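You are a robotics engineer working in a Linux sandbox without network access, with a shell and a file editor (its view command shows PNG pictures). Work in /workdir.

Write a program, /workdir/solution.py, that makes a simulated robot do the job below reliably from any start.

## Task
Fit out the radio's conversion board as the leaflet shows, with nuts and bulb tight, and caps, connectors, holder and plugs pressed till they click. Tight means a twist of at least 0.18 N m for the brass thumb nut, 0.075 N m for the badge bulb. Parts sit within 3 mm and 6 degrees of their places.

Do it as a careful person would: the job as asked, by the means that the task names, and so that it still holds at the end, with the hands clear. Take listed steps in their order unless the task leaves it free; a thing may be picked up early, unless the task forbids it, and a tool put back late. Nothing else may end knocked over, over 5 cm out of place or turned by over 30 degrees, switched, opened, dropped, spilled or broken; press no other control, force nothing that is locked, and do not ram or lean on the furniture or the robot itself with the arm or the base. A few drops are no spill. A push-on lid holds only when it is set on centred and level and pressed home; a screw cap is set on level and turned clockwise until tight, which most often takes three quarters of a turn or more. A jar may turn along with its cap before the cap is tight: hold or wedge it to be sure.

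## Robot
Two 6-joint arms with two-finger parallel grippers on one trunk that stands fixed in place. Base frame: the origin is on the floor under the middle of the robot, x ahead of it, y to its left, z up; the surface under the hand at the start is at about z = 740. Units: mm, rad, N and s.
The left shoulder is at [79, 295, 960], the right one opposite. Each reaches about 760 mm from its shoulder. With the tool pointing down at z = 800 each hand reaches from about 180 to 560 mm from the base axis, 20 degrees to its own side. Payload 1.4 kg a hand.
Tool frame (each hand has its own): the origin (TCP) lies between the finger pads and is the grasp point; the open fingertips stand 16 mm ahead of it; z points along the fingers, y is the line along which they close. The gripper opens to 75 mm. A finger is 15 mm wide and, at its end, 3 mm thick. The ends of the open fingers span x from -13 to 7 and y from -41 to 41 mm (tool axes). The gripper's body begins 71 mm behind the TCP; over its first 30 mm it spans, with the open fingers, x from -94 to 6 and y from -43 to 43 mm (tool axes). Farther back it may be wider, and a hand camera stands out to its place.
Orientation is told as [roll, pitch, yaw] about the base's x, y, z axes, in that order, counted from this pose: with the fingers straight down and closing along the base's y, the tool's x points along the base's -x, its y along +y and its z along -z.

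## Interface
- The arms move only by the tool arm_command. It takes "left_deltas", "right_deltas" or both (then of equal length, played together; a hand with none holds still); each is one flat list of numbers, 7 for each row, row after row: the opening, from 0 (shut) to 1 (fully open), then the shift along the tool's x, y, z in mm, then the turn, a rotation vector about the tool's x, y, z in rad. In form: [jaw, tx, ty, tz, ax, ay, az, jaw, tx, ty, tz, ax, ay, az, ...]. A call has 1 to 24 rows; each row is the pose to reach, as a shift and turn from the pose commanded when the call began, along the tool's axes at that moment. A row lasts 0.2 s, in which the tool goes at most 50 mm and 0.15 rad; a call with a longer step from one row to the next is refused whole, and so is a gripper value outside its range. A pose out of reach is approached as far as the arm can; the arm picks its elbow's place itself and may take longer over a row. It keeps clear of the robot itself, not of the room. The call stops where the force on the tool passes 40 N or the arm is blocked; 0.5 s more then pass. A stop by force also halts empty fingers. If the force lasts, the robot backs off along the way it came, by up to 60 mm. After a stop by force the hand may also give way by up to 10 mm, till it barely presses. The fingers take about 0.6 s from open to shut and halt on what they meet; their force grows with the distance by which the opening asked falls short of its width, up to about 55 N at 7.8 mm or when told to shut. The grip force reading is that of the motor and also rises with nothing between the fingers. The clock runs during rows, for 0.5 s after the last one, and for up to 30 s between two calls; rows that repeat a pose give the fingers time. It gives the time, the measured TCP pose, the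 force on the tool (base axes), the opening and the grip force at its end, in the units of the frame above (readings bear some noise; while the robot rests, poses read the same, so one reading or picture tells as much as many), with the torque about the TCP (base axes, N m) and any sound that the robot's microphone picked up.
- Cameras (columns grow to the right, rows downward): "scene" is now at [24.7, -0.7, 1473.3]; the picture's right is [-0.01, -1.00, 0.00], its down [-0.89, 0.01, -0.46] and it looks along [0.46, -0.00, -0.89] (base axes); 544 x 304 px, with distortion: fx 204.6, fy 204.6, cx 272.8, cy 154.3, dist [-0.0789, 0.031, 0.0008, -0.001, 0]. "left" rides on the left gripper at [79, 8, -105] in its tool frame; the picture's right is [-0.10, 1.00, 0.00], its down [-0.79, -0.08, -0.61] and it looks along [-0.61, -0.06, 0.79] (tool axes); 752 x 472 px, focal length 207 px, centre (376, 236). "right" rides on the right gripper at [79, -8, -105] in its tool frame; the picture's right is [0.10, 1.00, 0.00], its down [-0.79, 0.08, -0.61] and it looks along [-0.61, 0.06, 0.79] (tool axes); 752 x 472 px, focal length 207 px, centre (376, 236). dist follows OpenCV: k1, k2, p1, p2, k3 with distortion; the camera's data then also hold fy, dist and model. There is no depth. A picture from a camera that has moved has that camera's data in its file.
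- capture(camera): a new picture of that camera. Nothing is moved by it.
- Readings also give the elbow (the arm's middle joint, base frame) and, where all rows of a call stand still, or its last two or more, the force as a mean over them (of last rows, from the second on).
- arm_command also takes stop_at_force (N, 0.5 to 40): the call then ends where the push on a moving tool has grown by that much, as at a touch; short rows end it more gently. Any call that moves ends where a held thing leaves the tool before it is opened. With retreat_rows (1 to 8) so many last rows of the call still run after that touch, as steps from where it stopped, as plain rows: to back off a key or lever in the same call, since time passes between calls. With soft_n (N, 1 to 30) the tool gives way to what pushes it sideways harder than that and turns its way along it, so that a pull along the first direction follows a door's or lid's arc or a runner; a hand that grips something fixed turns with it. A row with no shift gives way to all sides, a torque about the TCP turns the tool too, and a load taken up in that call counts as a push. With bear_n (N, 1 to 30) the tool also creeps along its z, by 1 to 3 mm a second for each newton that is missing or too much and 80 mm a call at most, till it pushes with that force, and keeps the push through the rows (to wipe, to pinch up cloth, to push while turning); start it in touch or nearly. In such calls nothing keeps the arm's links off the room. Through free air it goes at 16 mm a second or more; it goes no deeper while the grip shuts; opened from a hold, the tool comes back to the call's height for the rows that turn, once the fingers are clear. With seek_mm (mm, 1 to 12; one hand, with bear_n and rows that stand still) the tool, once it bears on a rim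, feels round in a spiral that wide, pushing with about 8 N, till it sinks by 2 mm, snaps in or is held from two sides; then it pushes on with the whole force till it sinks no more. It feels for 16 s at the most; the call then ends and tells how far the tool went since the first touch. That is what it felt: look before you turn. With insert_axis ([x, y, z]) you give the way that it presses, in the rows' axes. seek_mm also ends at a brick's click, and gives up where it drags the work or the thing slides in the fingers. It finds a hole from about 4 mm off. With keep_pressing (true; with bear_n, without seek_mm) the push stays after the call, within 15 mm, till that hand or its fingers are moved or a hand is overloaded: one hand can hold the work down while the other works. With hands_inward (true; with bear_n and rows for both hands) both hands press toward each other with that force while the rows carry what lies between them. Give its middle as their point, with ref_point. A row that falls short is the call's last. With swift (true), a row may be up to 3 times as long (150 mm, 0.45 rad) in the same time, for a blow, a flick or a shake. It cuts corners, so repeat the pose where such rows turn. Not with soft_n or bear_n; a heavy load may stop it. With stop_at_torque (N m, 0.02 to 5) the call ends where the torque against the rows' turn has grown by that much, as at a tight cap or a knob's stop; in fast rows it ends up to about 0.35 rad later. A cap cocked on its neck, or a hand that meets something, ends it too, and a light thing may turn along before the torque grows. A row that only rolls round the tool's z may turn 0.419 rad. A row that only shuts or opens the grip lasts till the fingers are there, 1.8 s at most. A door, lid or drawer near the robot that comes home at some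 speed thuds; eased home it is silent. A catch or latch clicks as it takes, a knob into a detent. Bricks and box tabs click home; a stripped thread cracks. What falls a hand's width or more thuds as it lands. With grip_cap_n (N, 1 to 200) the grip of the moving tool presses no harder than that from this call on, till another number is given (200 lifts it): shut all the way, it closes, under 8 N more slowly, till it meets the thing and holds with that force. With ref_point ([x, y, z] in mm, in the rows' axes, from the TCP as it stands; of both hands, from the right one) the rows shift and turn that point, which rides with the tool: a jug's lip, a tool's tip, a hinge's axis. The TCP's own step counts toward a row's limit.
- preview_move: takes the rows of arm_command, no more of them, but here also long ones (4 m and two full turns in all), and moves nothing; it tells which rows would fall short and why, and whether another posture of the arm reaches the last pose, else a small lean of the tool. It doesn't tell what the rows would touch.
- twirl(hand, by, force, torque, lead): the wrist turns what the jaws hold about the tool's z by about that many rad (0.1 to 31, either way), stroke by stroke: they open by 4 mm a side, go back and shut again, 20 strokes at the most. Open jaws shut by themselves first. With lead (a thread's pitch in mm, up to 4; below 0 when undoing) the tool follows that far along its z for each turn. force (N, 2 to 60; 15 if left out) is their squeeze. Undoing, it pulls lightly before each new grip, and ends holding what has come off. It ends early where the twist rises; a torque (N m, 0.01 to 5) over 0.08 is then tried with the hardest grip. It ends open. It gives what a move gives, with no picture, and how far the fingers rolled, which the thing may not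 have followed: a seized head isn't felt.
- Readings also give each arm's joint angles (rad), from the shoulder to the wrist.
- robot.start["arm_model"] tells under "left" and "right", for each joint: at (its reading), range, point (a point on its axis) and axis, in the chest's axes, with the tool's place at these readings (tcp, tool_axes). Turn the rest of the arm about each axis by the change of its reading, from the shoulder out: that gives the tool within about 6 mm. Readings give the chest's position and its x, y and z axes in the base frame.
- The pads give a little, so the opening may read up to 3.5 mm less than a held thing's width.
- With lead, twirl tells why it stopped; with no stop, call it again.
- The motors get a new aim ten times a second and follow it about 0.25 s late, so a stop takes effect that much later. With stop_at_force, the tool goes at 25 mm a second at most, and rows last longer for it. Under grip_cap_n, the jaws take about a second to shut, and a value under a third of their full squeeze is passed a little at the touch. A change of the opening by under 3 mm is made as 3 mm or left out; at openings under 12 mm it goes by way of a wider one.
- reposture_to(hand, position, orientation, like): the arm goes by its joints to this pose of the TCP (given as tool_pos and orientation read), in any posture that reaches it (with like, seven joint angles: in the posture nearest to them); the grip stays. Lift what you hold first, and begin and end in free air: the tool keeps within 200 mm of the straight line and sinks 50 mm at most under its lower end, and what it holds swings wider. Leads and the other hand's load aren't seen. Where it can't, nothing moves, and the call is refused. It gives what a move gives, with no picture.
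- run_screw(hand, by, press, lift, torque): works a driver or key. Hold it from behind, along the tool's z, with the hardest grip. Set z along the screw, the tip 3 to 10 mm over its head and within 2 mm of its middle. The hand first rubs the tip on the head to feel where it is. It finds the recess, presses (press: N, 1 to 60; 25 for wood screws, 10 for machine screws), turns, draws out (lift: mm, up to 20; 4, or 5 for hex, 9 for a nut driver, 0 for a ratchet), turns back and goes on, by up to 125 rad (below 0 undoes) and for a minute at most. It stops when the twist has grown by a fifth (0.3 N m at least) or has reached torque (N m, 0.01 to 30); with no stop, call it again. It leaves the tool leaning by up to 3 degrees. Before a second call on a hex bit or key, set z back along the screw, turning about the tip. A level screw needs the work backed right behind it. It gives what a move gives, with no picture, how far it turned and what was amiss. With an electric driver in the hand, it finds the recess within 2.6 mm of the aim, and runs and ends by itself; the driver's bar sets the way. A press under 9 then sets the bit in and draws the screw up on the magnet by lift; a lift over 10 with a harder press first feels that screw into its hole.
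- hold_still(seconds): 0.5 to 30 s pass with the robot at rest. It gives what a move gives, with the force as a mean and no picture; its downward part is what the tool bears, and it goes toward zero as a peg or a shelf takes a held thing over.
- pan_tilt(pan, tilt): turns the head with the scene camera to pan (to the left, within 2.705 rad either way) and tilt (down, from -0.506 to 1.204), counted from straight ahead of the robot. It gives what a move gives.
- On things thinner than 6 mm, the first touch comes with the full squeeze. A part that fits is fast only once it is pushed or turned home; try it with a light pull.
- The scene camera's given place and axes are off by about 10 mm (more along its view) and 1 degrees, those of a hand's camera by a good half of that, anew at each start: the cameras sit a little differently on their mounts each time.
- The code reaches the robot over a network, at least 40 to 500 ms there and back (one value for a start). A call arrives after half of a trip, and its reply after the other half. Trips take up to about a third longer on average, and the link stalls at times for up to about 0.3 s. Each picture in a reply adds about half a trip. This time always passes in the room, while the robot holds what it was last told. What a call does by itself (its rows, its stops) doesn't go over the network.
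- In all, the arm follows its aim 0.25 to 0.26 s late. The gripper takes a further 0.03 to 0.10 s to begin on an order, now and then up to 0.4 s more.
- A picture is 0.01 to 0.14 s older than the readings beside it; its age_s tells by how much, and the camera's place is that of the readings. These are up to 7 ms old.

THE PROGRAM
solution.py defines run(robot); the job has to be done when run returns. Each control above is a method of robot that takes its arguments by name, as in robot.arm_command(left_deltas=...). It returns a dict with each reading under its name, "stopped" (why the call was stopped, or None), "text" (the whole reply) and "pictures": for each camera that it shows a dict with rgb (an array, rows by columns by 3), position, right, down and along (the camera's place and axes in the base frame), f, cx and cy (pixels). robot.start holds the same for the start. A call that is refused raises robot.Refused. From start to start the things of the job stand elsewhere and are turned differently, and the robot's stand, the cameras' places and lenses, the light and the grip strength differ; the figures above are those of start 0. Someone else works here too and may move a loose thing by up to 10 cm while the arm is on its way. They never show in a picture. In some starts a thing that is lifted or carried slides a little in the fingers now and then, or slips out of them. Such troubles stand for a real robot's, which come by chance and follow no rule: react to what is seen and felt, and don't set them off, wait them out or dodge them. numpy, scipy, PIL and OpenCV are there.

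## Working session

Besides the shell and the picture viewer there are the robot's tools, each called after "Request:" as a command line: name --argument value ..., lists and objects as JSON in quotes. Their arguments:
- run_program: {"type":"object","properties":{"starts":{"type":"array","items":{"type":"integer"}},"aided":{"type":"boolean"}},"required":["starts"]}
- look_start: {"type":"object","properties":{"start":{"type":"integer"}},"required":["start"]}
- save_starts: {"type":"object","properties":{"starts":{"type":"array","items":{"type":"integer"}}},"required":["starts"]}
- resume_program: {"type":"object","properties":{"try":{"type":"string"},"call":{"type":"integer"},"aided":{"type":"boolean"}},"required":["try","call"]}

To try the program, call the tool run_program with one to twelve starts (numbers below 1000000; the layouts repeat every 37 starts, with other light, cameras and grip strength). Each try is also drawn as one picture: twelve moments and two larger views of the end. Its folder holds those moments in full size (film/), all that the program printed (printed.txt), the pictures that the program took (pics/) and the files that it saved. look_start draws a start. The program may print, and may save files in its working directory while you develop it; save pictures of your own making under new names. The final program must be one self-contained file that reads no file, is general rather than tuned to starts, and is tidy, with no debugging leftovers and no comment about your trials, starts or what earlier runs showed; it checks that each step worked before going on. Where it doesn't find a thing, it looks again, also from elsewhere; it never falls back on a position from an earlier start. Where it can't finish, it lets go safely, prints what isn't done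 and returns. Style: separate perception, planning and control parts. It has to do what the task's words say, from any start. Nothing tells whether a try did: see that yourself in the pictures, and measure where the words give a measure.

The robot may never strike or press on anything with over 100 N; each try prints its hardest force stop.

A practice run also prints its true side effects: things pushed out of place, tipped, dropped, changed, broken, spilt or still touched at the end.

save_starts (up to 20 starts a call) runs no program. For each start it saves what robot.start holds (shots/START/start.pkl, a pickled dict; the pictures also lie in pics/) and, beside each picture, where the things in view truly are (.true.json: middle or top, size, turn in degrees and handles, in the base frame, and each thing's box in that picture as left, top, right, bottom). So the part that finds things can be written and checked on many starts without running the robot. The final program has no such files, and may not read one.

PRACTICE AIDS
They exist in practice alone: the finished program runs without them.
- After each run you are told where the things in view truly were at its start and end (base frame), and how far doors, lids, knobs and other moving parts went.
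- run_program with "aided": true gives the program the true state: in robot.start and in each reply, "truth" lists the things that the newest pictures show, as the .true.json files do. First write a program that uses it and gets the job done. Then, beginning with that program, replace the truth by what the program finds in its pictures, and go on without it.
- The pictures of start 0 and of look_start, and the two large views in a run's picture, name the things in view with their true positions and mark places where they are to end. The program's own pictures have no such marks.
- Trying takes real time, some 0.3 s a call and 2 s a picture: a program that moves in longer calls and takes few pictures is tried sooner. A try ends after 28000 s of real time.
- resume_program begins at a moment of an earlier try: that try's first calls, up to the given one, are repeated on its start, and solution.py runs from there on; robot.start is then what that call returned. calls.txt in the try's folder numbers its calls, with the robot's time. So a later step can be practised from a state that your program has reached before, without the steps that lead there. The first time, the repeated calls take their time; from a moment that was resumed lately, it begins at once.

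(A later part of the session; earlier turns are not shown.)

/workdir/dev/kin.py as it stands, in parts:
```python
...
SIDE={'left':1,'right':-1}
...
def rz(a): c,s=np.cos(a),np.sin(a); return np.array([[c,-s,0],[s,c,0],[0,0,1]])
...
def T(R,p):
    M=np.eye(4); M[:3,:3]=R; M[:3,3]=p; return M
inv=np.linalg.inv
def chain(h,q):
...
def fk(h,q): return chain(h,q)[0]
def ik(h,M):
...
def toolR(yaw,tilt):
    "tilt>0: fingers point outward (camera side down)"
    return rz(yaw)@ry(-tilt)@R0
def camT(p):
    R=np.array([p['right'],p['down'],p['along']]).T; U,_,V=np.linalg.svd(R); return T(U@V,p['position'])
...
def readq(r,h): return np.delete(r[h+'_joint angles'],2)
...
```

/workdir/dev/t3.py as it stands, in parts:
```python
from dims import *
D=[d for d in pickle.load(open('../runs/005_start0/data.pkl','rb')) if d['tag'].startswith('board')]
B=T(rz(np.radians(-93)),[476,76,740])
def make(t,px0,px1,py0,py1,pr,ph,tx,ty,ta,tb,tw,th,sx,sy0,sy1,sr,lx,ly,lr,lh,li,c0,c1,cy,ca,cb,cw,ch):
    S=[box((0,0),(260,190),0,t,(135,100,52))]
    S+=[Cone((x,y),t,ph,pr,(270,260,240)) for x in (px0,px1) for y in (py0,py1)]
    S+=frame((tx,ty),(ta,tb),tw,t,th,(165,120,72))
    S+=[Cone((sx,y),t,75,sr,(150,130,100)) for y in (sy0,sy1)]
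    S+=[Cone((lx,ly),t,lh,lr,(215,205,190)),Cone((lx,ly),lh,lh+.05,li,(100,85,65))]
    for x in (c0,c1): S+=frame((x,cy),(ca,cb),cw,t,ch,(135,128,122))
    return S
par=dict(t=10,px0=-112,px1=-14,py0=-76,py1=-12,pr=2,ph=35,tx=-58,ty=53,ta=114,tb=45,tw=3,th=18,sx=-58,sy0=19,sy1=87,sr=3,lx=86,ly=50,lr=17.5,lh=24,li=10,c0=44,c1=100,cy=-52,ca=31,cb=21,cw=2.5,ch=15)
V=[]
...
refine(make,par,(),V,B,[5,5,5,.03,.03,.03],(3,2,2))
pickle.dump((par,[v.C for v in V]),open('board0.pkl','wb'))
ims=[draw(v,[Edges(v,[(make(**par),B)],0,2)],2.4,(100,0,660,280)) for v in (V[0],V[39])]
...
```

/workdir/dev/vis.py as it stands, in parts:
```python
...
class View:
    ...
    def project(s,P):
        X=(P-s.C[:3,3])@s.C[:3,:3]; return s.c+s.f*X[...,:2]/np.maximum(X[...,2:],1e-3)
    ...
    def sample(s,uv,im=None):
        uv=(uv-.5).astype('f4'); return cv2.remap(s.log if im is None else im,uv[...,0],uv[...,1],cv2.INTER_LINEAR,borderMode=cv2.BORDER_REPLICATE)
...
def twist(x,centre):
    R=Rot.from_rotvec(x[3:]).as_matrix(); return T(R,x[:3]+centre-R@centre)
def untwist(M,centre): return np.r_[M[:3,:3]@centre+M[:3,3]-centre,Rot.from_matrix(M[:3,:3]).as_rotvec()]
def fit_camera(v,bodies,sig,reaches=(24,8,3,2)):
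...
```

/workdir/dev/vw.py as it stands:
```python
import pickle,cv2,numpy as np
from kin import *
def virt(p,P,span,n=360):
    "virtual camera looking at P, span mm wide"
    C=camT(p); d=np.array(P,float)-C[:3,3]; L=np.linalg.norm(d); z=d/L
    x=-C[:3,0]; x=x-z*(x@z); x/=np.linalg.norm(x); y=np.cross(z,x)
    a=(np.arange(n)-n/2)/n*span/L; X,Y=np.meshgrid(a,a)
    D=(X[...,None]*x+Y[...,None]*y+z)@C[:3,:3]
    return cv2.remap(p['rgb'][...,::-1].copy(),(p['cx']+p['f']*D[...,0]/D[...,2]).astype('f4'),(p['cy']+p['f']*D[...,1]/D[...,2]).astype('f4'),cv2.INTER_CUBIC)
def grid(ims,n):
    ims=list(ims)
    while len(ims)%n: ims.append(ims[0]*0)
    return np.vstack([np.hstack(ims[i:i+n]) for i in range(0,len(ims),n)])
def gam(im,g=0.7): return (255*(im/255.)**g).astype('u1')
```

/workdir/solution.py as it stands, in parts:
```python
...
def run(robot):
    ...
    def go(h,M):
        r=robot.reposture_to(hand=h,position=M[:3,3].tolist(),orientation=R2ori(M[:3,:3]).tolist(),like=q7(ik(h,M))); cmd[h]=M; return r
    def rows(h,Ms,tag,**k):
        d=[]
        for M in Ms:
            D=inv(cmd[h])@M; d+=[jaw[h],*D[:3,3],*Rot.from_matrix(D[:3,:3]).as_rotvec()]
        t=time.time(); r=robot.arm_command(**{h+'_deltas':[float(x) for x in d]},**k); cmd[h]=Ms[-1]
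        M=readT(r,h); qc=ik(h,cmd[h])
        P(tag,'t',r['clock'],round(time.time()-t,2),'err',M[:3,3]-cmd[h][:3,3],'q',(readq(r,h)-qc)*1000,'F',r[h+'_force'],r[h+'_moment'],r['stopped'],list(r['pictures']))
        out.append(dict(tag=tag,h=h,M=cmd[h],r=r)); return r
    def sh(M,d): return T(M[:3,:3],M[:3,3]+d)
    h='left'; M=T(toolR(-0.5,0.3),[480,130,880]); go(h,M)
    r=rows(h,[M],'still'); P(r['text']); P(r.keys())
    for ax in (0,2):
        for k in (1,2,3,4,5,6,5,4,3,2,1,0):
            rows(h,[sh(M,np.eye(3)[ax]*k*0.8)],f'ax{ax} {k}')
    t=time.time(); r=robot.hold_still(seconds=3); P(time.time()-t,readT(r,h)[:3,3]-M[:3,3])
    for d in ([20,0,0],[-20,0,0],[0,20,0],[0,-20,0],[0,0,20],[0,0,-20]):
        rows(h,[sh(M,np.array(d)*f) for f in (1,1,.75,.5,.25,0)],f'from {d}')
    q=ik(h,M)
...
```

Request:
run_program --starts '[0]'

```text
start 0: the program ran to its end; ended at 119 s after 102 calls; force stops 0; side effects: none; picture: runs/006_start0/film.png
truly, at the start (base frame, mm): conversion board middle [476.0, 76.0, 778.0], turned -93.0 degrees; red amplifier module middle [549.0, -167.0, 751.0], turned 16.0 degrees; white spacer middle [516.0, -88.0, 747.0], turned 147.0 degrees; white spacer middle [610.0, 142.0, 747.0], turned 158.0 degrees; white spacer middle [439.0, -207.0, 747.0], turned -79.0 degrees; black power supply middle [541.0, 311.0, 756.0], turned 31.0 degrees; wooden clamp bar middle [300.0, 186.0, 746.0], turned -160.0 degrees; black post cap middle [442.0, -302.0, 746.0], turned -131.0 degrees; black post cap middle [299.0, -71.0, 746.0], turned 76.0 degrees; black post cap middle [486.0, -254.0, 746.0], turned -111.0 degrees; black post cap middle [341.0, -92.0, 746.0], turned -155.0 degrees; green terminal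 block middle [288.0, -139.0, 746.0], turned 174.0 degrees; green terminal block middle [610.0, -39.0, 746.0], turned -128.0 degrees; brass thumb nut middle [308.0, 108.0, 747.0], turned 12.0 degrees; brass thumb nut middle [414.0, 281.0, 747.0], turned -105.0 degrees; green lever connector middle [386.0, 399.0, 747.0], turned 0.0 degrees
truly, at the end (base frame, mm): conversion board middle [476.0, 76.0, 778.0], turned -93.0 degrees; red amplifier module middle [549.0, -167.0, 751.0], turned 16.0 degrees; white spacer middle [516.0, -88.0, 747.0], turned 147.0 degrees; white spacer middle [591.0, -93.0, 747.0], turned -108.0 degrees; white spacer middle [610.0, 142.0, 747.0], turned 158.0 degrees; white spacer middle [439.0, -207.0, 747.0], turned -79.0 degrees; black power supply middle [541.0, 311.0, 756.0], turned 31.0 degrees; wooden clamp bar middle [300.0, 186.0, 746.0], turned -160.0 degrees; black post cap middle [442.0, -302.0, 746.0], turned -131.0 degrees; black post cap middle [299.0, -71.0, 746.0], turned 76.0 degrees; black post cap middle [486.0, -254.0, 746.0], turned -111.0 degrees; black post cap middle [341.0, -92.0, 746.0], turned -155.0 degrees; green terminal block middle [288.0, -139.0, 746.0], turned 174.0 degrees; green terminal block middle [610.0, -39.0, 746.0], turned -128.0 degrees; brass thumb nut middle [308.0, 108.0, 747.0], turned 12.0 degrees; brass thumb nut middle [414.0, 281.0, 747.0], turned -105.0 degrees
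```

```bash
cd /workdir; cat runs/006_start0/log.txt | grep -v "^right\|^chest\|^head" | cut -c1-210
```

```text
still t 2.0 0.49 err [-0.7  0.2  1.1] q [-0.77 -2.88  1.86  3.49  1.78  4.04] F [-4.2, 1.6, -0.3] [-0.01, -0.03, 0.0] None []
clock: 2.0
left_tool_pos: [479.3, 130.2, 881.1]
left_orientation: [0.0, -0.3, -0.496]
left_force: [-4.2, 1.6, -0.3]
left_mean force: [-4.71, 1.8, -0.44]
left_moment: [-0.01, -0.03, 0.0]
left_finger_gap: 74.9
left_grip_force: 0.1
left_joint angles: [0.382, 0.634, 0.0, 1.374, 0.838, 1.538, -0.108]
left_elbow: [223.0, 234.0, 1172.9]
left joints allow a turn about the tool's z of: [1.92, -2.269]
dict_keys(['stopped', 'text', 'clock', 'left_tool_pos', 'left_orientation', 'left_force', 'left_mean force', 'left_moment', 'left_finger_gap', 'left_grip_force', 'left_joint angles', 'left_elbow', 'right_tool_p
ax0 1 t 2.9 0.5 err [-0.2 -0.1  0.8] q [-0.1  -0.93 -0.14  1.52  1.97  4.68] F [-5.3, 2.7, 0.3] [0.01, 0.0, 0.02] None []
ax0 2 t 3.8 0.5 err [0.1 0.  0.6] q [-1.43 -2.    0.88 -0.46  2.17  5.32] F [-4.4, 1.6, -0.8] [0.0, -0.02, 0.07] None []
ax0 3 t 4.7 0.5 err [-0.1  0.   1.5] q [-0.77 -5.07  2.92 -0.45  2.36  5.95] F [-4.2, 2.7, -0.7] [-0.01, -0.04, 0.02] None []
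ax0 4 t 5.6 0.48 err [ 0.  -0.7  0.9] q [ 1.89 -3.16  0.99 -1.46  2.56  6.59] F [-5.1, 2.3, -1.1] [0.0, -0.06, -0.01] None []
ax0 5 t 6.5 0.63 err [ 0.  -0.1  2. ] q [-0.45 -6.25  2.08 -1.48  2.75  5.22] F [-6.2, 0.7, -0.7] [-0.02, -0.06, -0.02] None []
ax0 6 t 7.4 0.5 err [-0.1  0.   1.3] q [ 0.21 -4.35  2.2  -1.51  2.94  5.85] F [-5.3, 0.7, -1.0] [-0.01, -0.04, 0.03] None []
ax0 5 t 8.3 0.48 err [ 0.5 -0.1  1.3] q [ 0.55 -1.25 -0.92  0.52  2.75  5.22] F [0.0, -0.5, 1.0] [0.01, 0.01, 0.03] None []
ax0 4 t 9.2 0.48 err [ 1.2 -0.1  1.2] q [-0.11  1.84 -6.01  2.54  2.56  4.59] F [-0.2, 0.0, 0.3] [0.02, 0.04, 0.02] None []
ax0 3 t 10.1 0.49 err [-0.2  0.2 -0.5] q [-0.77  2.93 -4.08  4.55  2.36  3.95] F [3.6, -1.7, 0.3] [-0.01, 0.01, 0.02] None []
ax0 2 t 10.9 0.49 err [ 0.6  0.2 -0.5] q [-1.43  6.   -9.12  6.54  2.17  3.32] F [2.8, -1.7, 0.4] [0.01, 0.03, 0.05] None []
ax0 1 t 11.8 0.63 err [-0.1  0.6 -0.9] q [-2.1   6.07 -7.14  6.52  1.97  2.68] F [4.4, -2.0, 0.4] [0.02, 0.03, 0.03] None []
ax0 0 t 12.7 0.48 err [-0.6  1.  -1.3] q [-0.77  5.12 -4.14  6.49  1.78  2.04] F [5.7, -2.4, 0.0] [0.02, 0.03, 0.01] None []
ax2 1 t 13.6 0.45 err [-0.6  0.8 -2.1] q [-0.77  5.78 -1.98  3.67  1.78  2.04] F [1.6, -0.5, -1.5] [0.03, -0.01, 0.0] None []
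ax2 2 t 14.5 0.48 err [-0.6  0.4 -1.1] q [-0.77  1.42  2.2   0.85  1.78  2.04] F [1.0, -0.1, -1.7] [0.0, 0.01, 0.02] None []
ax2 3 t 15.4 0.49 err [-0.7  0.8 -1. ] q [-0.77  0.06  2.39  0.02  1.78  2.04] F [0.5, 0.0, -1.9] [-0.03, -0.04, 0.0] None []
ax2 4 t 16.3 0.47 err [-0.1  0.3 -1.3] q [-0.77  0.69  3.59 -2.81  1.78  2.04] F [-1.2, 0.4, -1.1] [0.02, 0.0, -0.02] None []
ax2 5 t 17.2 0.61 err [-0.2  0.4 -1.1] q [-0.77 -1.69  5.81 -5.64  1.78  2.04] F [3.7, -1.7, -0.4] [0.05, -0.06, 0.03] None []
ax2 6 t 18.1 0.48 err [-0.3  0.4 -1.9] q [-0.77 -1.08  8.04 -8.48  1.78  2.04] F [4.1, -1.9, -0.7] [-0.04, -0.03, -0.03] None []
ax2 5 t 19.0 0.49 err [-0.3  0.4 -1. ] q [-0.77 -1.69  5.81 -5.64  1.78  2.04] F [3.9, -2.6, -1.0] [0.01, -0.06, 0.02] None []
ax2 4 t 19.9 0.5 err [-0.1  0.6 -0.5] q [-0.77 -0.31  3.59 -2.81  1.78  2.04] F [-2.0, 1.5, -0.7] [-0.02, 0.0, 0.0] None []
ax2 3 t 20.8 0.49 err [0.  0.9 0.1] q [-2.77 -0.94  1.39  0.02  1.78  2.04] F [0.5, -1.0, -0.3] [0.02, 0.01, 0.04] None []
ax2 2 t 21.7 0.49 err [-0.1  0.9  0.9] q [-2.77 -1.58 -0.8   2.85  1.78  2.04] F [-0.2, -0.8, -0.4] [0.03, 0.05, 0.03] None []
ax2 1 t 22.6 0.63 err [0.1 0.5 1.3] q [-0.77 -2.22 -1.98  3.67  1.78  2.04] F [2.0, -1.4, 1.7] [-0.02, 0.01, 0.01] None []
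ax2 0 t 23.5 0.46 err [-0.5  1.   1.5] q [-2.77 -2.88 -2.14  5.49  1.78  2.04] F [0.1, 0.0, 1.4] [0.01, 0.05, 0.03] None []
1.8321514129638672 [-0.6  1.1  1.2]
from [20, 0, 0] t 29.0 1.16 err [-0.3  2.8 -2.2] q [-5.77  4.12  2.86  1.49 -0.22 -6.96] F [5.9, -1.0, 1.8] [0.05, 0.01, -0.03] None []
from [-20, 0, 0] t 30.9 1.02 err [ 0.6 -0.2  1.1] q [-0.77 -1.88 -0.14 -1.51 -0.22  4.04] F [-5.5, 1.2, -1.0] [-0.01, 0.01, 0.02] None []
from [0, 20, 0] t 32.8 0.97 err [ 1.3 -0.8  0.5] q [-0.77  2.12 -5.14 -1.51 -5.22 -2.96] F [-4.3, 2.3, -0.4] [-0.05, 0.02, -0.04] None []
from [0, -20, 0] t 34.7 1.15 err [-1.4  0.4 -0.5] q [ 1.23  0.12 -0.14  6.49  2.78  6.04] F [5.9, -2.6, -0.7] [0.04, 0.01, 0.02] None []
from [0, 0, 20] t 36.6 1.03 err [0.5 0.9 1.8] q [-0.77 -1.88 -5.14  6.49  2.78  4.04] F [2.9, -2.1, 0.8] [0.05, 0.03, 0.05] None []
from [0, 0, -20] t 38.5 1.09 err [ 0.7  1.1 -2. ] q [-2.77  5.12 -2.14 -1.51  2.78  2.04] F [-2.0, 1.4, -2.9] [0.0, -0.07, 0.06] None []
dither t 41.4 1.58 err [ 0.3 -0.6  0.1] q [  1.23   5.12 -11.14   8.49  -0.22   2.04] F [-5.3, 1.5, -1.6] [-0.02, -0.01, -0.04] None []
dither t 44.3 1.44 err [-1.2 -0.1  0.5] q [ 1.23 -4.88  6.86 -3.51  1.78 -0.96] F [4.1, -1.9, 0.5] [0.01, 0.05, -0.01] None []
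shut t 47.2 0.93 err [-0.6 -0.1 -0.8] q [-0.57 -2.24  7.06 -6.41 -2.25 -1.55] F [-0.8, -0.7, -0.5] [0.0, -0.02, 0.01] None []
z790 t 48.3 0.58 err [-1.4 -0.3  1.1] q [  1.43 -11.95  13.72  -8.36  -2.25  -1.55] F [-0.6, 0.0, 2.2] [0.0, 0.04, -0.03] None []
z780 t 49.4 0.58 err [0.  0.2 1.3] q [-0.57 -7.86  9.21 -6.95 -2.25 -1.55] F [-0.1, -0.4, 1.9] [0.03, 0.03, 0.0] None []
z774 t 50.5 0.69 err [ 0.  -0.1  2.1] q [-0.57 -7.48  7.14 -4.25 -2.25 -1.55] F [0.3, -0.3, 1.9] [0.02, 0.02, -0.02] None []
z771 t 51.6 0.57 err [0.2 0.7 1.1] q [-1.57 -4.92  4.33 -1.01 -2.25 -1.55] F [-1.3, 1.1, 1.2] [-0.01, 0.02, 0.02] None []
z768 t 52.7 0.73 err [0.2 0.2 3.3] q [-1.57 -6.45 -0.32  5.17 -2.25 -1.55] F [-3.9, 2.1, 3.7] [-0.01, -0.02, 0.02] None []
z765 t 53.8 0.82 err [-0.1  0.4  5.8] q [ -1.57 -12.06  -0.81  12.28  -2.25  -1.55] F [3.6, -2.3, 10.5] [0.05, 0.04, 0.02] None []
z762 t 54.9 0.83 err [-0.1  1.   7.9] q [ -3.57 -17.76  -3.16  20.32  -2.25  -1.55] F [1.2, -1.7, 13.6] [0.08, -0.01, 0.03] None []
z759 t 56.0 0.95 err [-0.3  0.8 10.3] q [ -1.57 -23.54  -0.35  24.3   -2.25  -1.55] F [2.8, -1.5, 18.6] [0.06, 0.03, 0.02] None []
z756 t 57.0 0.85 err [-0.6  1.2 12.9] q [ -1.57 -31.41   2.61  25.2   -2.25  -1.55] F [1.3, -1.5, 21.7] [0.1, 0.04, 0.01] None []
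z753 t 58.1 0.87 err [-0.8  1.5 15.2] q [ -1.57 -32.35  -4.28  38.04  -2.25  -1.55] F [-2.7, 0.0, 26.5] [0.06, -0.05, 0.06] None []
z756 t 59.2 0.86 err [-1.   0.7 12.7] q [ -0.57 -29.41  -0.39  29.2   -0.25   0.45] F [-1.5, 1.8, 22.7] [0.03, -0.03, -0.05] None []
z762 t 60.3 0.84 err [-0.8  0.   7.9] q [  1.43 -17.76  -0.16  16.32  -0.25   0.45] F [-3.5, 2.6, 13.3] [-0.04, -0.03, 0.03] None []
z768 t 61.4 0.97 err [-0.1 -0.2  3.1] q [-0.57 -3.45 -7.32 14.17 -0.25  0.45] F [-4.7, 1.7, 5.6] [0.01, -0.01, -0.04] None []
z774 t 62.5 0.68 err [ 0.4 -0.1 -1.1] q [-0.57  6.52 -4.86  2.75 -0.25 -1.55] F [-0.7, 0.3, -0.7] [0.01, -0.04, -0.03] None []
z790 t 63.6 0.57 err [ 0.9  0.4 -2.5] q [-1.57  7.05 -3.28 -3.36 -0.25 -1.55] F [1.1, -0.7, -1.4] [-0.01, -0.02, -0.04] None []
stop t 66.7 1.71 err [-0.1  0.2 19.8] q [ -0.57 -39.35 -11.88  51.64  -0.25   0.45] F [1.2, -0.4, 2.2] [0.01, 0.0, 0.0] stopped in row 12 (left hand): the force on the tool changed by as much as was asked; the 
clock: 66.7
left_tool_pos: [439.9, 90.2, 771.8]
left_orientation: [0.0, -0.099, -0.501]
left_force: [1.2, -0.4, 2.2]
left_moment: [0.01, 0.0, 0.0]
left_finger_gap: 0.0
left_grip_force: 42.2
left_joint angles: [0.504, 0.897, 0.0, 1.363, 0.782, 1.571, 0.005]
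left_elbow: [258.1, 190.9, 1125.2]
left joints allow a turn about the tool's z of: [2.094, -2.094]
stopped in row 12 (left hand): the force on the tool changed by as much as was asked; the commanded pose now lies on the row's line, as far along as the tool got
up t 68.0 0.9 err [-0.2  0.9 -2. ] q [-1.36  1.42  5.97 -5.99 -0.13 -0.34] F [0.8, -1.2, -1.6] [0.0, -0.01, -0.02] None []
y228 t 71.4 0.58 err [-1.7 -1.4  1.6] q [  2.77 -11.74  15.09  -8.26  -4.02  -1.43] F [-3.7, 0.4, 0.0] [-0.06, -0.02, -0.01] None []
y220 t 72.5 0.57 err [-0.3 -1.9  1.7] q [ 4.01 -9.56  9.28 -5.93 -5.77 -2.1 ] F [-4.9, 1.6, 1.0] [-0.07, -0.02, -0.02] None []
y214 t 73.6 0.69 err [ 0.2 -2.2  2. ] q [ 2.76 -8.51  5.83 -4.78 -5.07 -1.29] F [-4.8, 1.1, 0.9] [-0.03, -0.02, -0.02] None []
y210 t 74.7 0.64 err [ 0.7 -1.8  1.7] q [ 0.97 -5.31  1.18 -1.5  -5.93 -3.04] F [-5.2, 1.0, 0.5] [-0.06, -0.06, -0.02] None []
y206 t 75.8 0.85 err [0.5 1.4 1.2] q [-0.79 -5.24  2.78 -1.35  5.22 -6.76] F [-5.8, 1.9, 1.8] [-0.08, -0.01, -0.07] None []
y202 t 76.9 0.85 err [0.2 4.5 1.3] q [ -0.52  -8.31   8.64  -4.33  21.36 -11.45] F [-2.8, 3.8, 1.6] [-0.02, -0.01, -0.05] None []
y198 t 78.0 0.85 err [0.2 8.  1.2] q [ -4.21  -4.5    4.76   3.55  31.52 -19.11] F [-5.0, 4.9, 2.0] [-0.05, -0.03, -0.05] None []
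y194 t 79.0 0.98 err [-0.1 11.4  1.2] q [ -3.87  -7.83  11.14   1.31  49.68 -23.73] F [-3.6, 5.7, 3.0] [-0.03, 0.0, -0.04] None []
y230 t 80.1 0.7 err [-2.7  1.8 -1.9] q [ 0.23 -1.62 12.95 -5.17 10.42  4.01] F [5.1, -0.1, -1.5] [0.07, 0.05, 0.04] None []
pose1 t 84.1 0.94 err [ 0.7 -0.4 -0.4] q [-1.52  0.79 -0.51 -3.87 -1.8  -3.52] F [-2.7, 1.4, -1.8] [-0.02, -0.03, -0.03] None []
pose1 t 90.2 0.75 err [-0.8 -0.6  0.4] q [ 0.94  3.49 -6.24  6.16 -1.8   6.94] F [0.4, -0.5, 0.0] [-0.03, -0.03, 0.03] None []
pose1 t 96.7 0.86 err [-0.8  0.1 -1. ] q [ 0.56  2.48  0.41  1.51  0.2  -5.44] F [1.3, -0.2, -1.3] [-0.02, 0.0, -0.02] None []
pose0 t 103.1 1.1 err [0.7 0.  0.3] q [-1.52  0.79 -2.51 -0.87  0.2   1.48] F [-1.8, 1.1, -0.1] [0.03, 0.0, 0.03] None []
pose0 t 109.2 0.97 err [-0.2 -0.3  0.1] q [-1.06  1.49 -1.24  1.16 -1.8   4.94] F [1.5, -1.2, 0.5] [0.01, -0.02, 0.03] None []
pose0 t 115.7 0.87 err [ 0.2 -0.7  0. ] q [ 0.56  6.48 -6.59  5.51  0.2  -2.44] F [-0.6, -0.1, -1.1] [-0.01, -0.02, -0.01] None []
```

```bash
cd /workdir
cd dev; python3 -c "
from vw import *
D=[d for d in pickle.load(open('../runs/006_start0/data.pkl','rb')) if d['tag']=='grip']
print(len(D))
ims=[gam(virt(d['p'],[380,70,990],330,500),0.6) for d in D]
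cv2.imwrite('../v/a.png',grid([ims[i] for i in (0,2,4,6,8,9)],3))
"
```

```text
12
```

View /workdir/v/a.png

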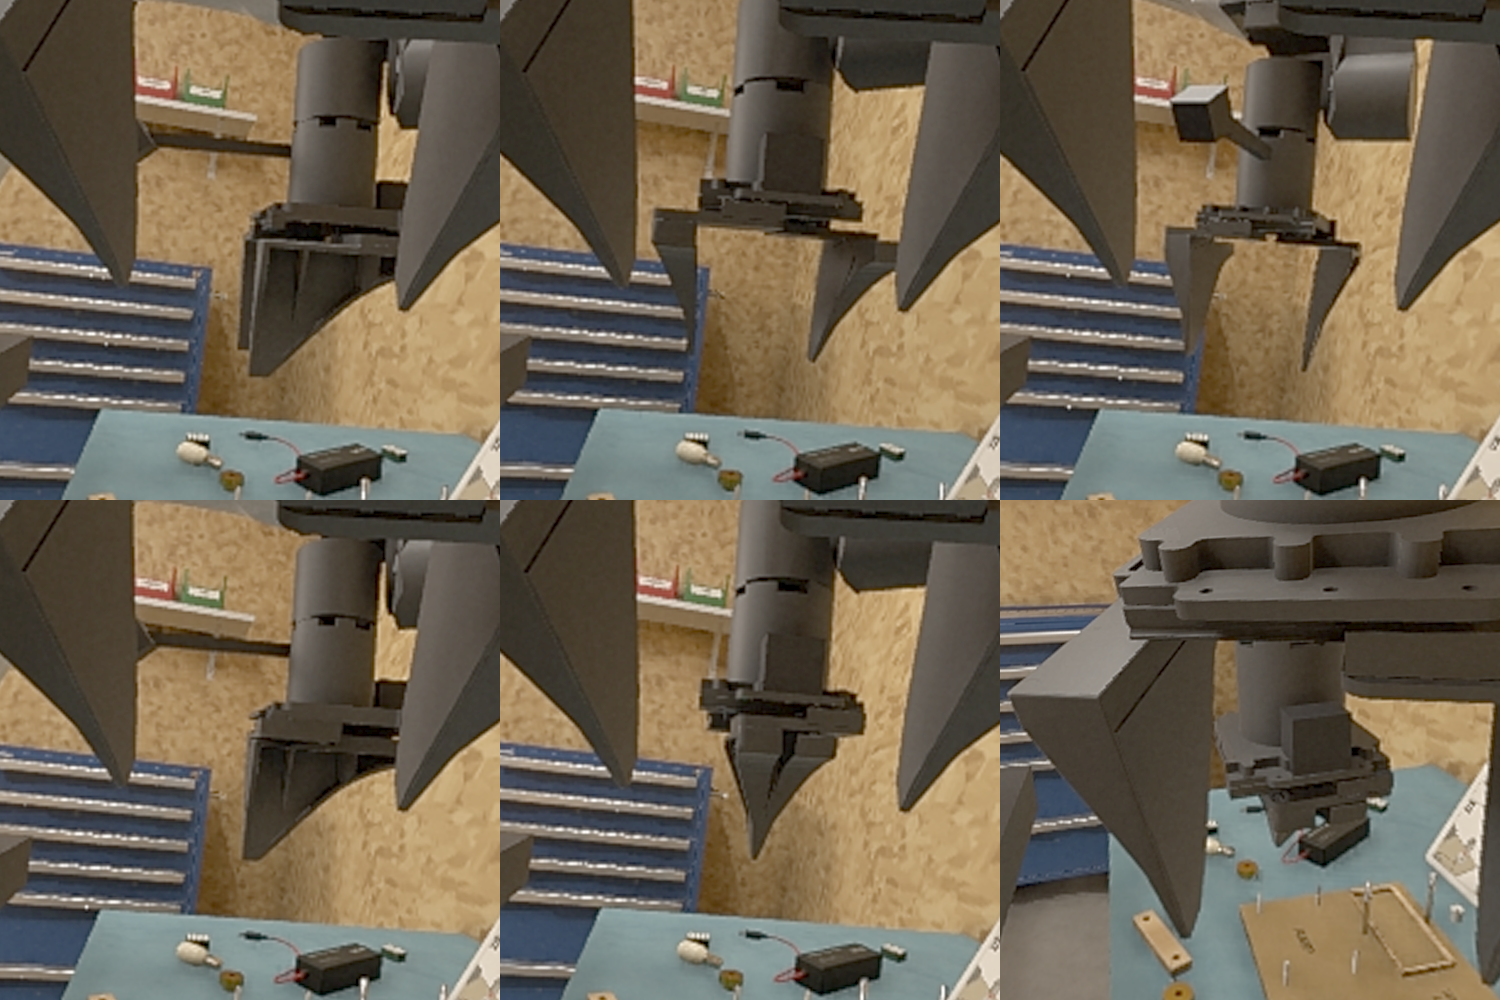

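```bash
cd /workdir/dev; export OMP_NUM_THREADS=1 OPENBLAS_NUM_THREADS=1; cat >> kin.py <<'EOF'
MOUNT={'left':np.array([[-0.0974,-0.78705,-0.60913,79.2],[0.99524,-0.07706,-0.05964,7.8],[0,-0.61204,0.79082,-104.4],[0,0,0,1]])}
MOUNT['right']=np.diag([1,-1,1,1])@MOUNT['left']@np.diag([-1,1,1,1])
def grav(h,q):
    M,P,A,R=chain(h,q); pts=[(P[1]+P[2])/2,(P[2]+P[3])/2,P[4],P[4]+M[:3,:3]@[5,0,70]]; ms=[1.47,.98,.87,.8]; first=[1,2,3,5]
    return np.array([sum(np.cross(p-P[j],[0,0,-9.81e-3*m])@A[j] for p,m,f in zip(pts,ms,first) if f>=j) for j in range(6)])
EOF
cat > t5.py <<'EOF'
from dims import *
np.set_printoptions(precision=2,suppress=True,linewidth=170)
from scipy.optimize import least_squares
src=open('t3.py').read(); exec(src[src.index('def make'):src.index('par=dict')])
D=[d for d in pickle.load(open('../runs/005_start0/data.pkl','rb')) if d['tag'].startswith('board')]
par,C=pickle.load(open('board0.pkl','rb')); B=T(rz(np.radians(-93)),[476,76,740]); obs=[]; prev={}
for d,c in zip(D,C):
    v=View(d['p'],c); v.mask[300:,190:570]=1; h=d['h']
    e,r,q,H=fit_camera(v,[(make(**par),B)],[6,6,6,.03,.03,.03],(3,2))
    qq=ik(h,camT(d['p'])@inv(MOUNT[h])); qc=ik(h,d['M'])
    g=((abs(r)<.8)&(q>.4)).mean()
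    if g>.55: obs.append((h,qq,grav(h,qq),np.sign(qq-prev.get(h,qq)),qc-qq,v.C,H))
    prev[h]=qq
print(len(obs)); pickle.dump(obs,open('obs0.pkl','wb'))
groups=dict(off=[.04]*6,mount=[5,5,5,.01,.01,.01],base=[5,5,.5,.01,.01,1e-5],comp=[.003]*6,bl=[.004]*6,dirn=[.003]*6,lag=[.3]*6,gain=[.01]*6)
def run(on):
    sig=np.concatenate([np.array(v)*(1 if k in on else 1e-6) for k,v in groups.items()]); n=len(sig); act=np.flatnonzero(np.r_[sig,sig,1,1,1]>2e-5); S=np.r_[sig,sig,3,3,.02]
    def res(z,raw=False):
        x=np.zeros(2*n+3); x[act]=z; x=x*S; r=[]; Bm=twist(np.array([x[-3],x[-2],0,0,0,x[-1]]),B[:3,3]); rr=[]
        for h,q,g,dq,lag,C,H in obs:
            p=x[:n] if h=='left' else x[n:2*n]
            qq=q+p[:6]+p[18:24]*g+p[24:30]*np.tanh(g/.1)+p[30:36]*dq+p[36:42]*lag+p[42:48]*(q-[0,.7,1.4,1,1.57,0])
            M=twist(p[12:18],np.array([60,300*SIDE[h],960.]))@fk(h,qq)@twist(p[6:12],np.zeros(3))@MOUNT[h]
            e=untwist(Bm@C@inv(M),C[:3,3]); rr.append(untwist(Bm@C@inv(M),B[:3,3])*[1,1,1,200,200,200])
            L=np.linalg.cholesky(inv(inv(H)*3+np.diag([.2,.2,.2,.001,.001,.001])**2)); r.append(L.T@e)
        return (x,np.array(rr)) if raw else np.r_[np.ravel(r),z]
    s=least_squares(res,np.zeros(len(act)),loss='soft_l1',f_scale=2,max_nfev=12); x,r=res(s.x,True)
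    print(on,'cost',round(s.cost),'mad',1.48*np.median(abs(r),0),'board',x[-3:]*[1,1,57.3])
    for p in (x[:n],x[n:2*n]):
        print('   ',*[f"{k} {p[6*i:6*i+6]*(np.array([1,1,1,57.3,57.3,57.3]) if k in('mount','base') else 1 if k=='lag' else 100 if k=='gain' else 57.3)}" for i,k in enumerate(groups) if k in on])
for on in ('off mount','off mount base','off mount gain','off mount bl comp','off mount bl comp lag','off mount bl comp lag dirn base gain'): run(on.split())
EOF
time python3 t5.py
```

```text
72
['off', 'mount'] cost 697 mad [0.64 0.6  0.64 0.97 1.04 0.54] board [ 0.65 -9.36 -0.69]
    off [ 2.23  0.47  0.05 -1.64  2.47 -1.86] mount [-7.6   2.04 -1.81 -0.58 -0.29  0.09]
    off [-1.23  1.28 -0.45  1.28 -0.35 -4.28] mount [ 0.9   1.77 -3.88  0.14  0.31 -0.22]
['off', 'mount', 'base'] cost 490 mad [0.56 0.61 0.49 0.55 0.38 0.49] board [ 0.44 -1.44  0.  ]
    off [ 1.21  0.46  0.12 -1.71  2.27 -2.05] mount [-7.92  2.21 -1.95 -0.41 -0.21  0.1 ] base [-4.44 -0.17 -0.02  0.42 -0.24  0.  ]
    off [-0.71  1.08 -0.28  1.17 -0.89 -4.11] mount [ 1.09  1.38 -3.89  0.08  0.2  -0.27] base [ 3.4   4.4   0.   -0.67 -0.43  0.  ]
['off', 'mount', 'gain'] cost 674 mad [0.62 0.7  0.72 1.24 0.88 0.41] board [ 0.99 -9.05 -0.71]
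    off [ 2.07  0.39  0.05 -1.64  2.48 -1.92] mount [-7.44  1.97 -1.17 -0.6  -0.23  0.09] gain [ 0.45 -0.2  -0.1  -0.2   0.37 -0.06]
    off [-1.42  1.07 -0.51  1.45 -0.35 -4.21] mount [ 1.19  1.5  -1.82  0.09  0.22 -0.21] gain [ 0.46 -0.08 -0.08 -0.32 -0.24 -0.  ]
['off', 'mount', 'bl', 'comp'] cost 1029 mad [0.9  0.87 1.   1.82 0.98 0.52] board [-0.37 -1.71 -0.32]
    off [ 1.65 -0.59  0.78 -1.59  2.62 -2.03] mount [-7.53  2.89 -1.23 -0.26 -0.32  0.1 ] comp [-0.    0.04  0.02  0.01  0.    0.  ] bl [ 0.   -0.01  0.01  0.02  0.02  0.  ]
    off [-0.56  1.26 -0.65  1.07 -0.36 -3.88] mount [ 0.81  1.1  -0.62  0.01  0.36 -0.25] comp [ 0.   -0.01 -0.01  0.02  0.    0.  ] bl [ 0.    0.01 -0.01  0.02  0.03  0.  ]
['off', 'mount', 'bl', 'comp', 'lag'] cost 999 mad [0.81 0.84 0.86 1.78 0.98 0.52] board [-0.35 -1.67 -0.32]
    off [ 1.64 -0.59  0.78 -1.59  2.63 -2.04] mount [-7.52  2.88 -1.21 -0.26 -0.32  0.1 ] comp [0.   0.04 0.02 0.01 0.   0.  ] bl [ 0.   -0.01  0.01  0.02  0.02  0.  ] lag [ 0.   -0.01 -0.    0.   -0.02 -0.01]
    off [-0.55  1.22 -0.68  1.13 -0.35 -3.88] mount [ 0.78  1.15 -0.62  0.01  0.35 -0.25] comp [-0.   -0.   -0.01  0.02  0.    0.  ] bl [-0.    0.01 -0.01  0.02  0.03  0.  ] lag [-0.   -0.06  0.04 -0.03 -0.03  0.01]
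['off', 'mount', 'bl', 'comp', 'lag', 'dirn', 'base', 'gain'] cost 360 mad [0.45 0.59 0.35 0.34 0.4  0.34] board [ 0.49 -1.12  0.01]
    off [ 1.07  0.66  0.1  -1.71  2.27 -2.11] mount [-7.78  2.31 -0.81 -0.46 -0.25  0.11] base [-4.3  -0.34 -0.09  0.19 -0.58  0.  ] comp [-0.   -0.    0.02  0.06  0.   -0.  ] bl [ 0.    0.01  0.    0.1   0.1  -0.  ] dirn [-0.   -0.03  0.    0.01 -0.07 -0.03] lag [ 0.11 -0.07 -0.   -0.03 -0.07 -0.03] gain [ 0.33  0.1  -0.16 -0.19  0.29 -0.03]
    off [-0.74  1.44 -0.56  1.3  -0.72 -4.1 ] mount [ 1.26  1.41 -1.87  0.06  0.18 -0.26] base [ 3.86  4.45 -0.04 -0.51 -0.52  0.  ] comp [-0.   -0.04  0.04  0.09 -0.01  0.  ] bl [-0.    0.01 -0.01  0.1   0.11  0.02] dirn [-0.01 -0.03  0.01  0.01 -0.05 -0.01] lag [-0.15 -0.1  -0.15 -0.12 -0.1  -0.05] gain [ 0.32  0.53 -0.08 -0.11  0.17 -0.02]
real	0m57.150s
user	0m56.857s
sys	0m0.260s
```

```bash
cd /workdir/dev; export OMP_NUM_THREADS=1 OPENBLAS_NUM_THREADS=1; cat > t6.py <<'EOF'
from dims import *
d2r=np.pi/180
P={'left':([1.07,0.66,0.1,-1.71,2.27,-2.11],[-7.78,2.31,-1.2,-0.46,-0.25,0.11],[-4.3,-0.34,-0.09,0.3,-0.4,0]),'right':([-0.71,1.08,-0.28,1.17,-0.89,-4.11],[1.09,1.38,-3.2,0.08,0.2,-0.27],[3.4,4.4,0,-0.67,-0.43,0])}
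k=np.array([1,1,1,d2r,d2r,d2r])
def tool(h,q): return twist(P[h][2]*k,np.array([60,300*SIDE[h],960.]))@fk(h,q+np.array(P[h][0])*d2r)
def mount(h): return twist(P[h][1]*k,np.zeros(3))@MOUNT[h]
D=[d for d in pickle.load(open('../runs/006_start0/data.pkl','rb')) if d['tag']=='grip']
def plane(v,M,o,ex,ey,xs,ys,s):
    X,Y=np.meshgrid(np.arange(*xs,1/s),np.arange(*ys,1/s)); Pp=(np.array(o)+X[...,None]*ex+Y[...,None]*ey)@M[:3,:3].T+M[:3,3]
    im=gam(v.sample(v.project(Pp),v.rgb)[...,::-1],.6).copy()
    for x in range(-200,200,10):
        for y in range(-300,200,10): cv2.circle(im,(int((x-xs[0])*s),int((y-ys[0])*s)),3 if x==y==0 else 2 if x%50==0 and y%50==0 else 1,(0,255,255),-1)
    return im
ims=[]
for i,o,ex,xs in ((6,[0,0,0],[-1,0,0],(-110,110)),(8,[0,0,0],[0,-1,0],(-70,70))):
    d=D[i]; v=View(d['p'],tool('right',ik('right',camT(d['p'])@inv(MOUNT['right'])))@mount('right')); M=tool('left',readq(d['r'],'left'))
    print((inv(M)@v.C)[:3,3])
    ims.append(plane(v,M,o,np.array(ex),np.array([0,0,1]),xs,(-190,30),4))
cv2.imwrite('../v/a.png',np.hstack(ims))
DD=pickle.load(open('../runs/005_start0/data.pkl','rb')); ims=[]
for h,t in (('left','plug_0'),('right','spacer_0')):
    d=[d for d in DD if d['tag']==t][0]; v=View(d['p'],mount(h))
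    for s in (1,-1): ims.append(plane(v,np.eye(4),[0,37.5*s,0],np.array([-1,0,0]),np.array([0,0,1]),(-20,40),(-50,25),6))
cv2.imwrite('../v/b.png',np.hstack(ims))
EOF
python3 t6.py
```

```text
[  43.34778139 -330.52230224  -55.91446564]
[-327.84074063  -44.39434197  -53.32141076]
```

View /workdir/v/a.png

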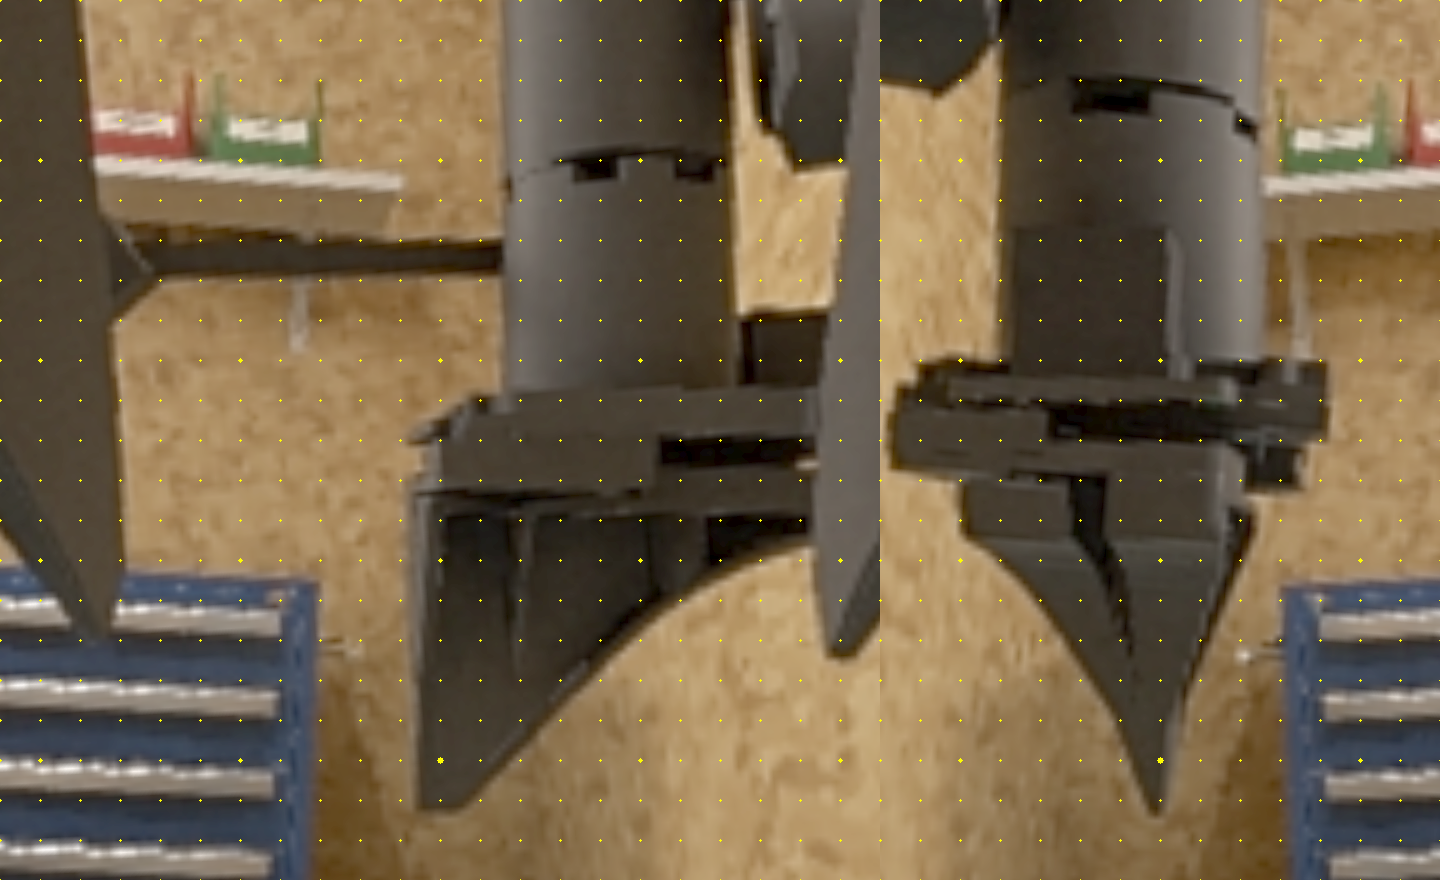

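View /workdir/v/b.png

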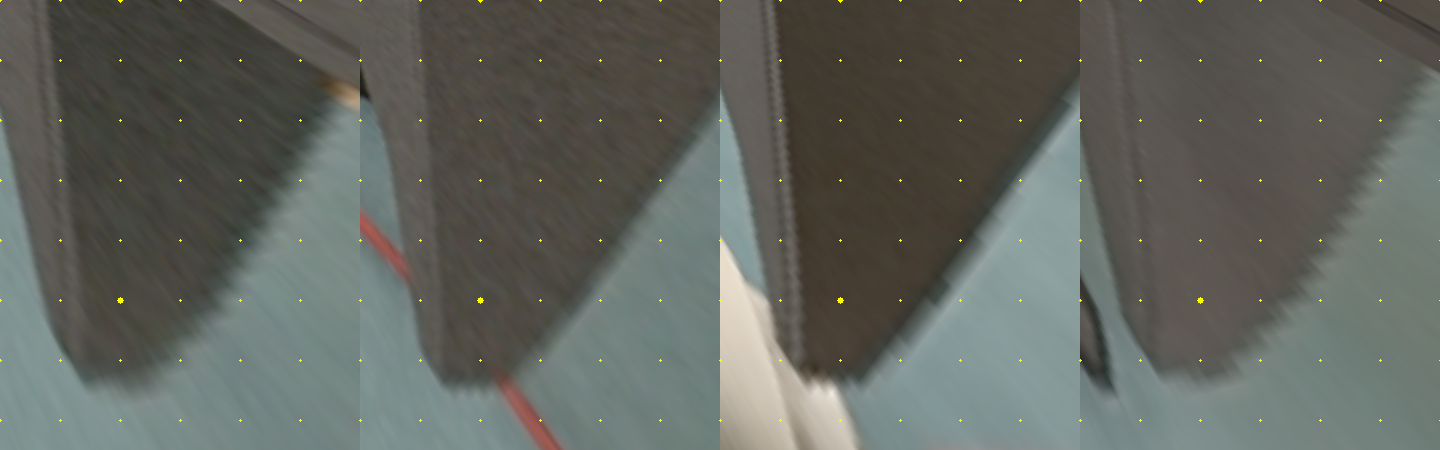

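```bash
cd /workdir
python3 - <<'EOF'
s=open('solution.py').read()
i=s.index("    h='left'; M=T(toolR(-0.5,0.3)")
s=s[:i]+'''    sys.path.insert(0,'/workdir/dev'); from vis import twist
    src=open('/workdir/dev/t6.py').read(); G=dict(np=np,twist=twist,fk=fk,SIDE=SIDE,MOUNT=MOUNT); exec(src[src.index('d2r'):src.index('D=[')],G)
    h='left'; jaw[h]=0
    def un(M):
        X=M.copy()
        for _ in range(4): X=M@inv(G['tool'](h,ik(h,X)))@X
        return X
    def true(r): return G['tool'](h,readq(r,h))
    go(h,T(toolR(-0.5,0),[400,130,880])); rows(h,[cmd[h]]*3,'shut')
    for yaw,tilt in ((-0.5,0),(-0.5,25),(-0.5,45),(-1.2,-15),(-1.2,-30)):
        R=toolR(yaw,np.radians(tilt)); p=np.array([440.,80,800]) if tilt>=0 else np.array([410.,150,800]) if 0 else np.array([425.,125,800])
        go(h,un(T(R,p+[0,0,50]))); go(h,un(T(R,p)))
        z0=752+16*np.cos(np.radians(tilt))+7*abs(np.sin(np.radians(tilt)))
        for dz in (4,2,0,-2,-4,-7)+((-12,-18) if tilt==45 else ()):
            r=rows(h,[un(T(R,[p[0],p[1],z0+dz]))]*2,f'{tilt} {dz}'); X=true(r); P('    true',X[:3,3]-[p[0],p[1],z0],Rot.from_matrix(X[:3,:3]@R.T).as_rotvec()*57.3)
        r=rows(h,[un(T(R,[p[0],p[1],z0+3]))]*2,f'back')
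        if tilt==45:
            ax=cmd[h][:3,:3].T@[0,0,-1]
            for f in (8,25):
                r=rows(h,[cmd[h]]*15,f'bear {f}',bear_n=f,insert_axis=ax.tolist()); X=true(r); P('    true',X[:3,3]-[p[0],p[1],z0],Rot.from_matrix(X[:3,:3]@R.T).as_rotvec()*57.3); P([l for l in r['text'].split('\\n') if not l.startswith(('right','chest','head'))][-3:])
                r=rows(h,[cmd[h]],'still')
        go(h,un(T(R,p+[0,0,50])))
    R=toolR(-0.3,0.7); go(h,un(T(R,[350,120,800])));go(h,un(T(R,[360,120,762])))
    for x in (368,374,380,386,392,398,404,360): r=rows(h,[un(T(R,[x,120,762]))]*2,f'x{x}')
    go(h,un(T(R,[350,120,900]))); go(h,T(toolR(0.3,0),[320,350,970]))
'''
open('solution.py','w').write(s)
EOF
```

```text
(no output)
```

Request:
run_program --starts '[0]'

```text
start 0: the program crashed; ended at 58 s after 48 calls; force stops 0; side effects: none; picture: runs/007_start0/film.png
truly, at the start (base frame, mm): conversion board middle [476.0, 76.0, 778.0], turned -93.0 degrees; red amplifier module middle [549.0, -167.0, 751.0], turned 16.0 degrees; white spacer middle [516.0, -88.0, 747.0], turned 147.0 degrees; white spacer middle [610.0, 142.0, 747.0], turned 158.0 degrees; white spacer middle [439.0, -207.0, 747.0], turned -79.0 degrees; black power supply middle [541.0, 311.0, 756.0], turned 31.0 degrees; wooden clamp bar middle [300.0, 186.0, 746.0], turned -160.0 degrees; black post cap middle [442.0, -302.0, 746.0], turned -131.0 degrees; black post cap middle [299.0, -71.0, 746.0], turned 76.0 degrees; black post cap middle [486.0, -254.0, 746.0], turned -111.0 degrees; black post cap middle [341.0, -92.0, 746.0], turned -155.0 degrees; green terminal block middle [288.0, -139.0, 746.0], turned 174.0 degrees; green terminal block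 middle [610.0, -39.0, 746.0], turned -128.0 degrees; brass thumb nut middle [308.0, 108.0, 747.0], turned 12.0 degrees; brass thumb nut middle [414.0, 281.0, 747.0], turned -105.0 degrees; green lever connector middle [386.0, 399.0, 747.0], turned 0.0 degrees
truly, at the end (base frame, mm): conversion board middle [476.0, 76.0, 778.0], turned -93.0 degrees; red amplifier module middle [549.0, -167.0, 751.0], turned 16.0 degrees; white spacer middle [516.0, -88.0, 747.0], turned 147.0 degrees; white spacer middle [610.0, 142.0, 747.0], turned 158.0 degrees; white spacer middle [439.0, -207.0, 747.0], turned -79.0 degrees; black power supply middle [541.0, 311.0, 756.0], turned 31.0 degrees; wooden clamp bar middle [300.0, 186.0, 746.0], turned -160.0 degrees; black post cap middle [442.0, -302.0, 746.0], turned -131.0 degrees; black post cap middle [299.0, -71.0, 746.0], turned 76.0 degrees; black post cap middle [486.0, -254.0, 746.0], turned -111.0 degrees; black post cap middle [341.0, -92.0, 746.0], turned -155.0 degrees; green terminal block middle [288.0, -139.0, 746.0], turned 174.0 degrees; green terminal block middle [610.0, -39.0, 746.0], turned -128.0 degrees; brass thumb nut middle [308.0, 108.0, 747.0], turned 12.0 degrees; brass thumb nut middle [414.0, 281.0, 747.0], turned -105.0 degrees; green lever connector middle [386.0, 399.0, 747.0], turned 0.0 degrees
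Traceback (most recent call last):
  File "solution.py", line 29, in run
    go(h,un(T(R,p+[0,0,50]))); go(h,un(T(R,p)))
         ~~^^^^^^^^^^^^^^^^^
  File "solution.py", line 23, in un
    for _ in range(4): X=M@inv(G['tool'](h,ik(h,X)))@X
                               ~~~~~~~~~^^^^^^^^^^^
  File "<string>", line 4, in tool
TypeError: unsupported operand type(s) for +: 'NoneType' and 'float'
```

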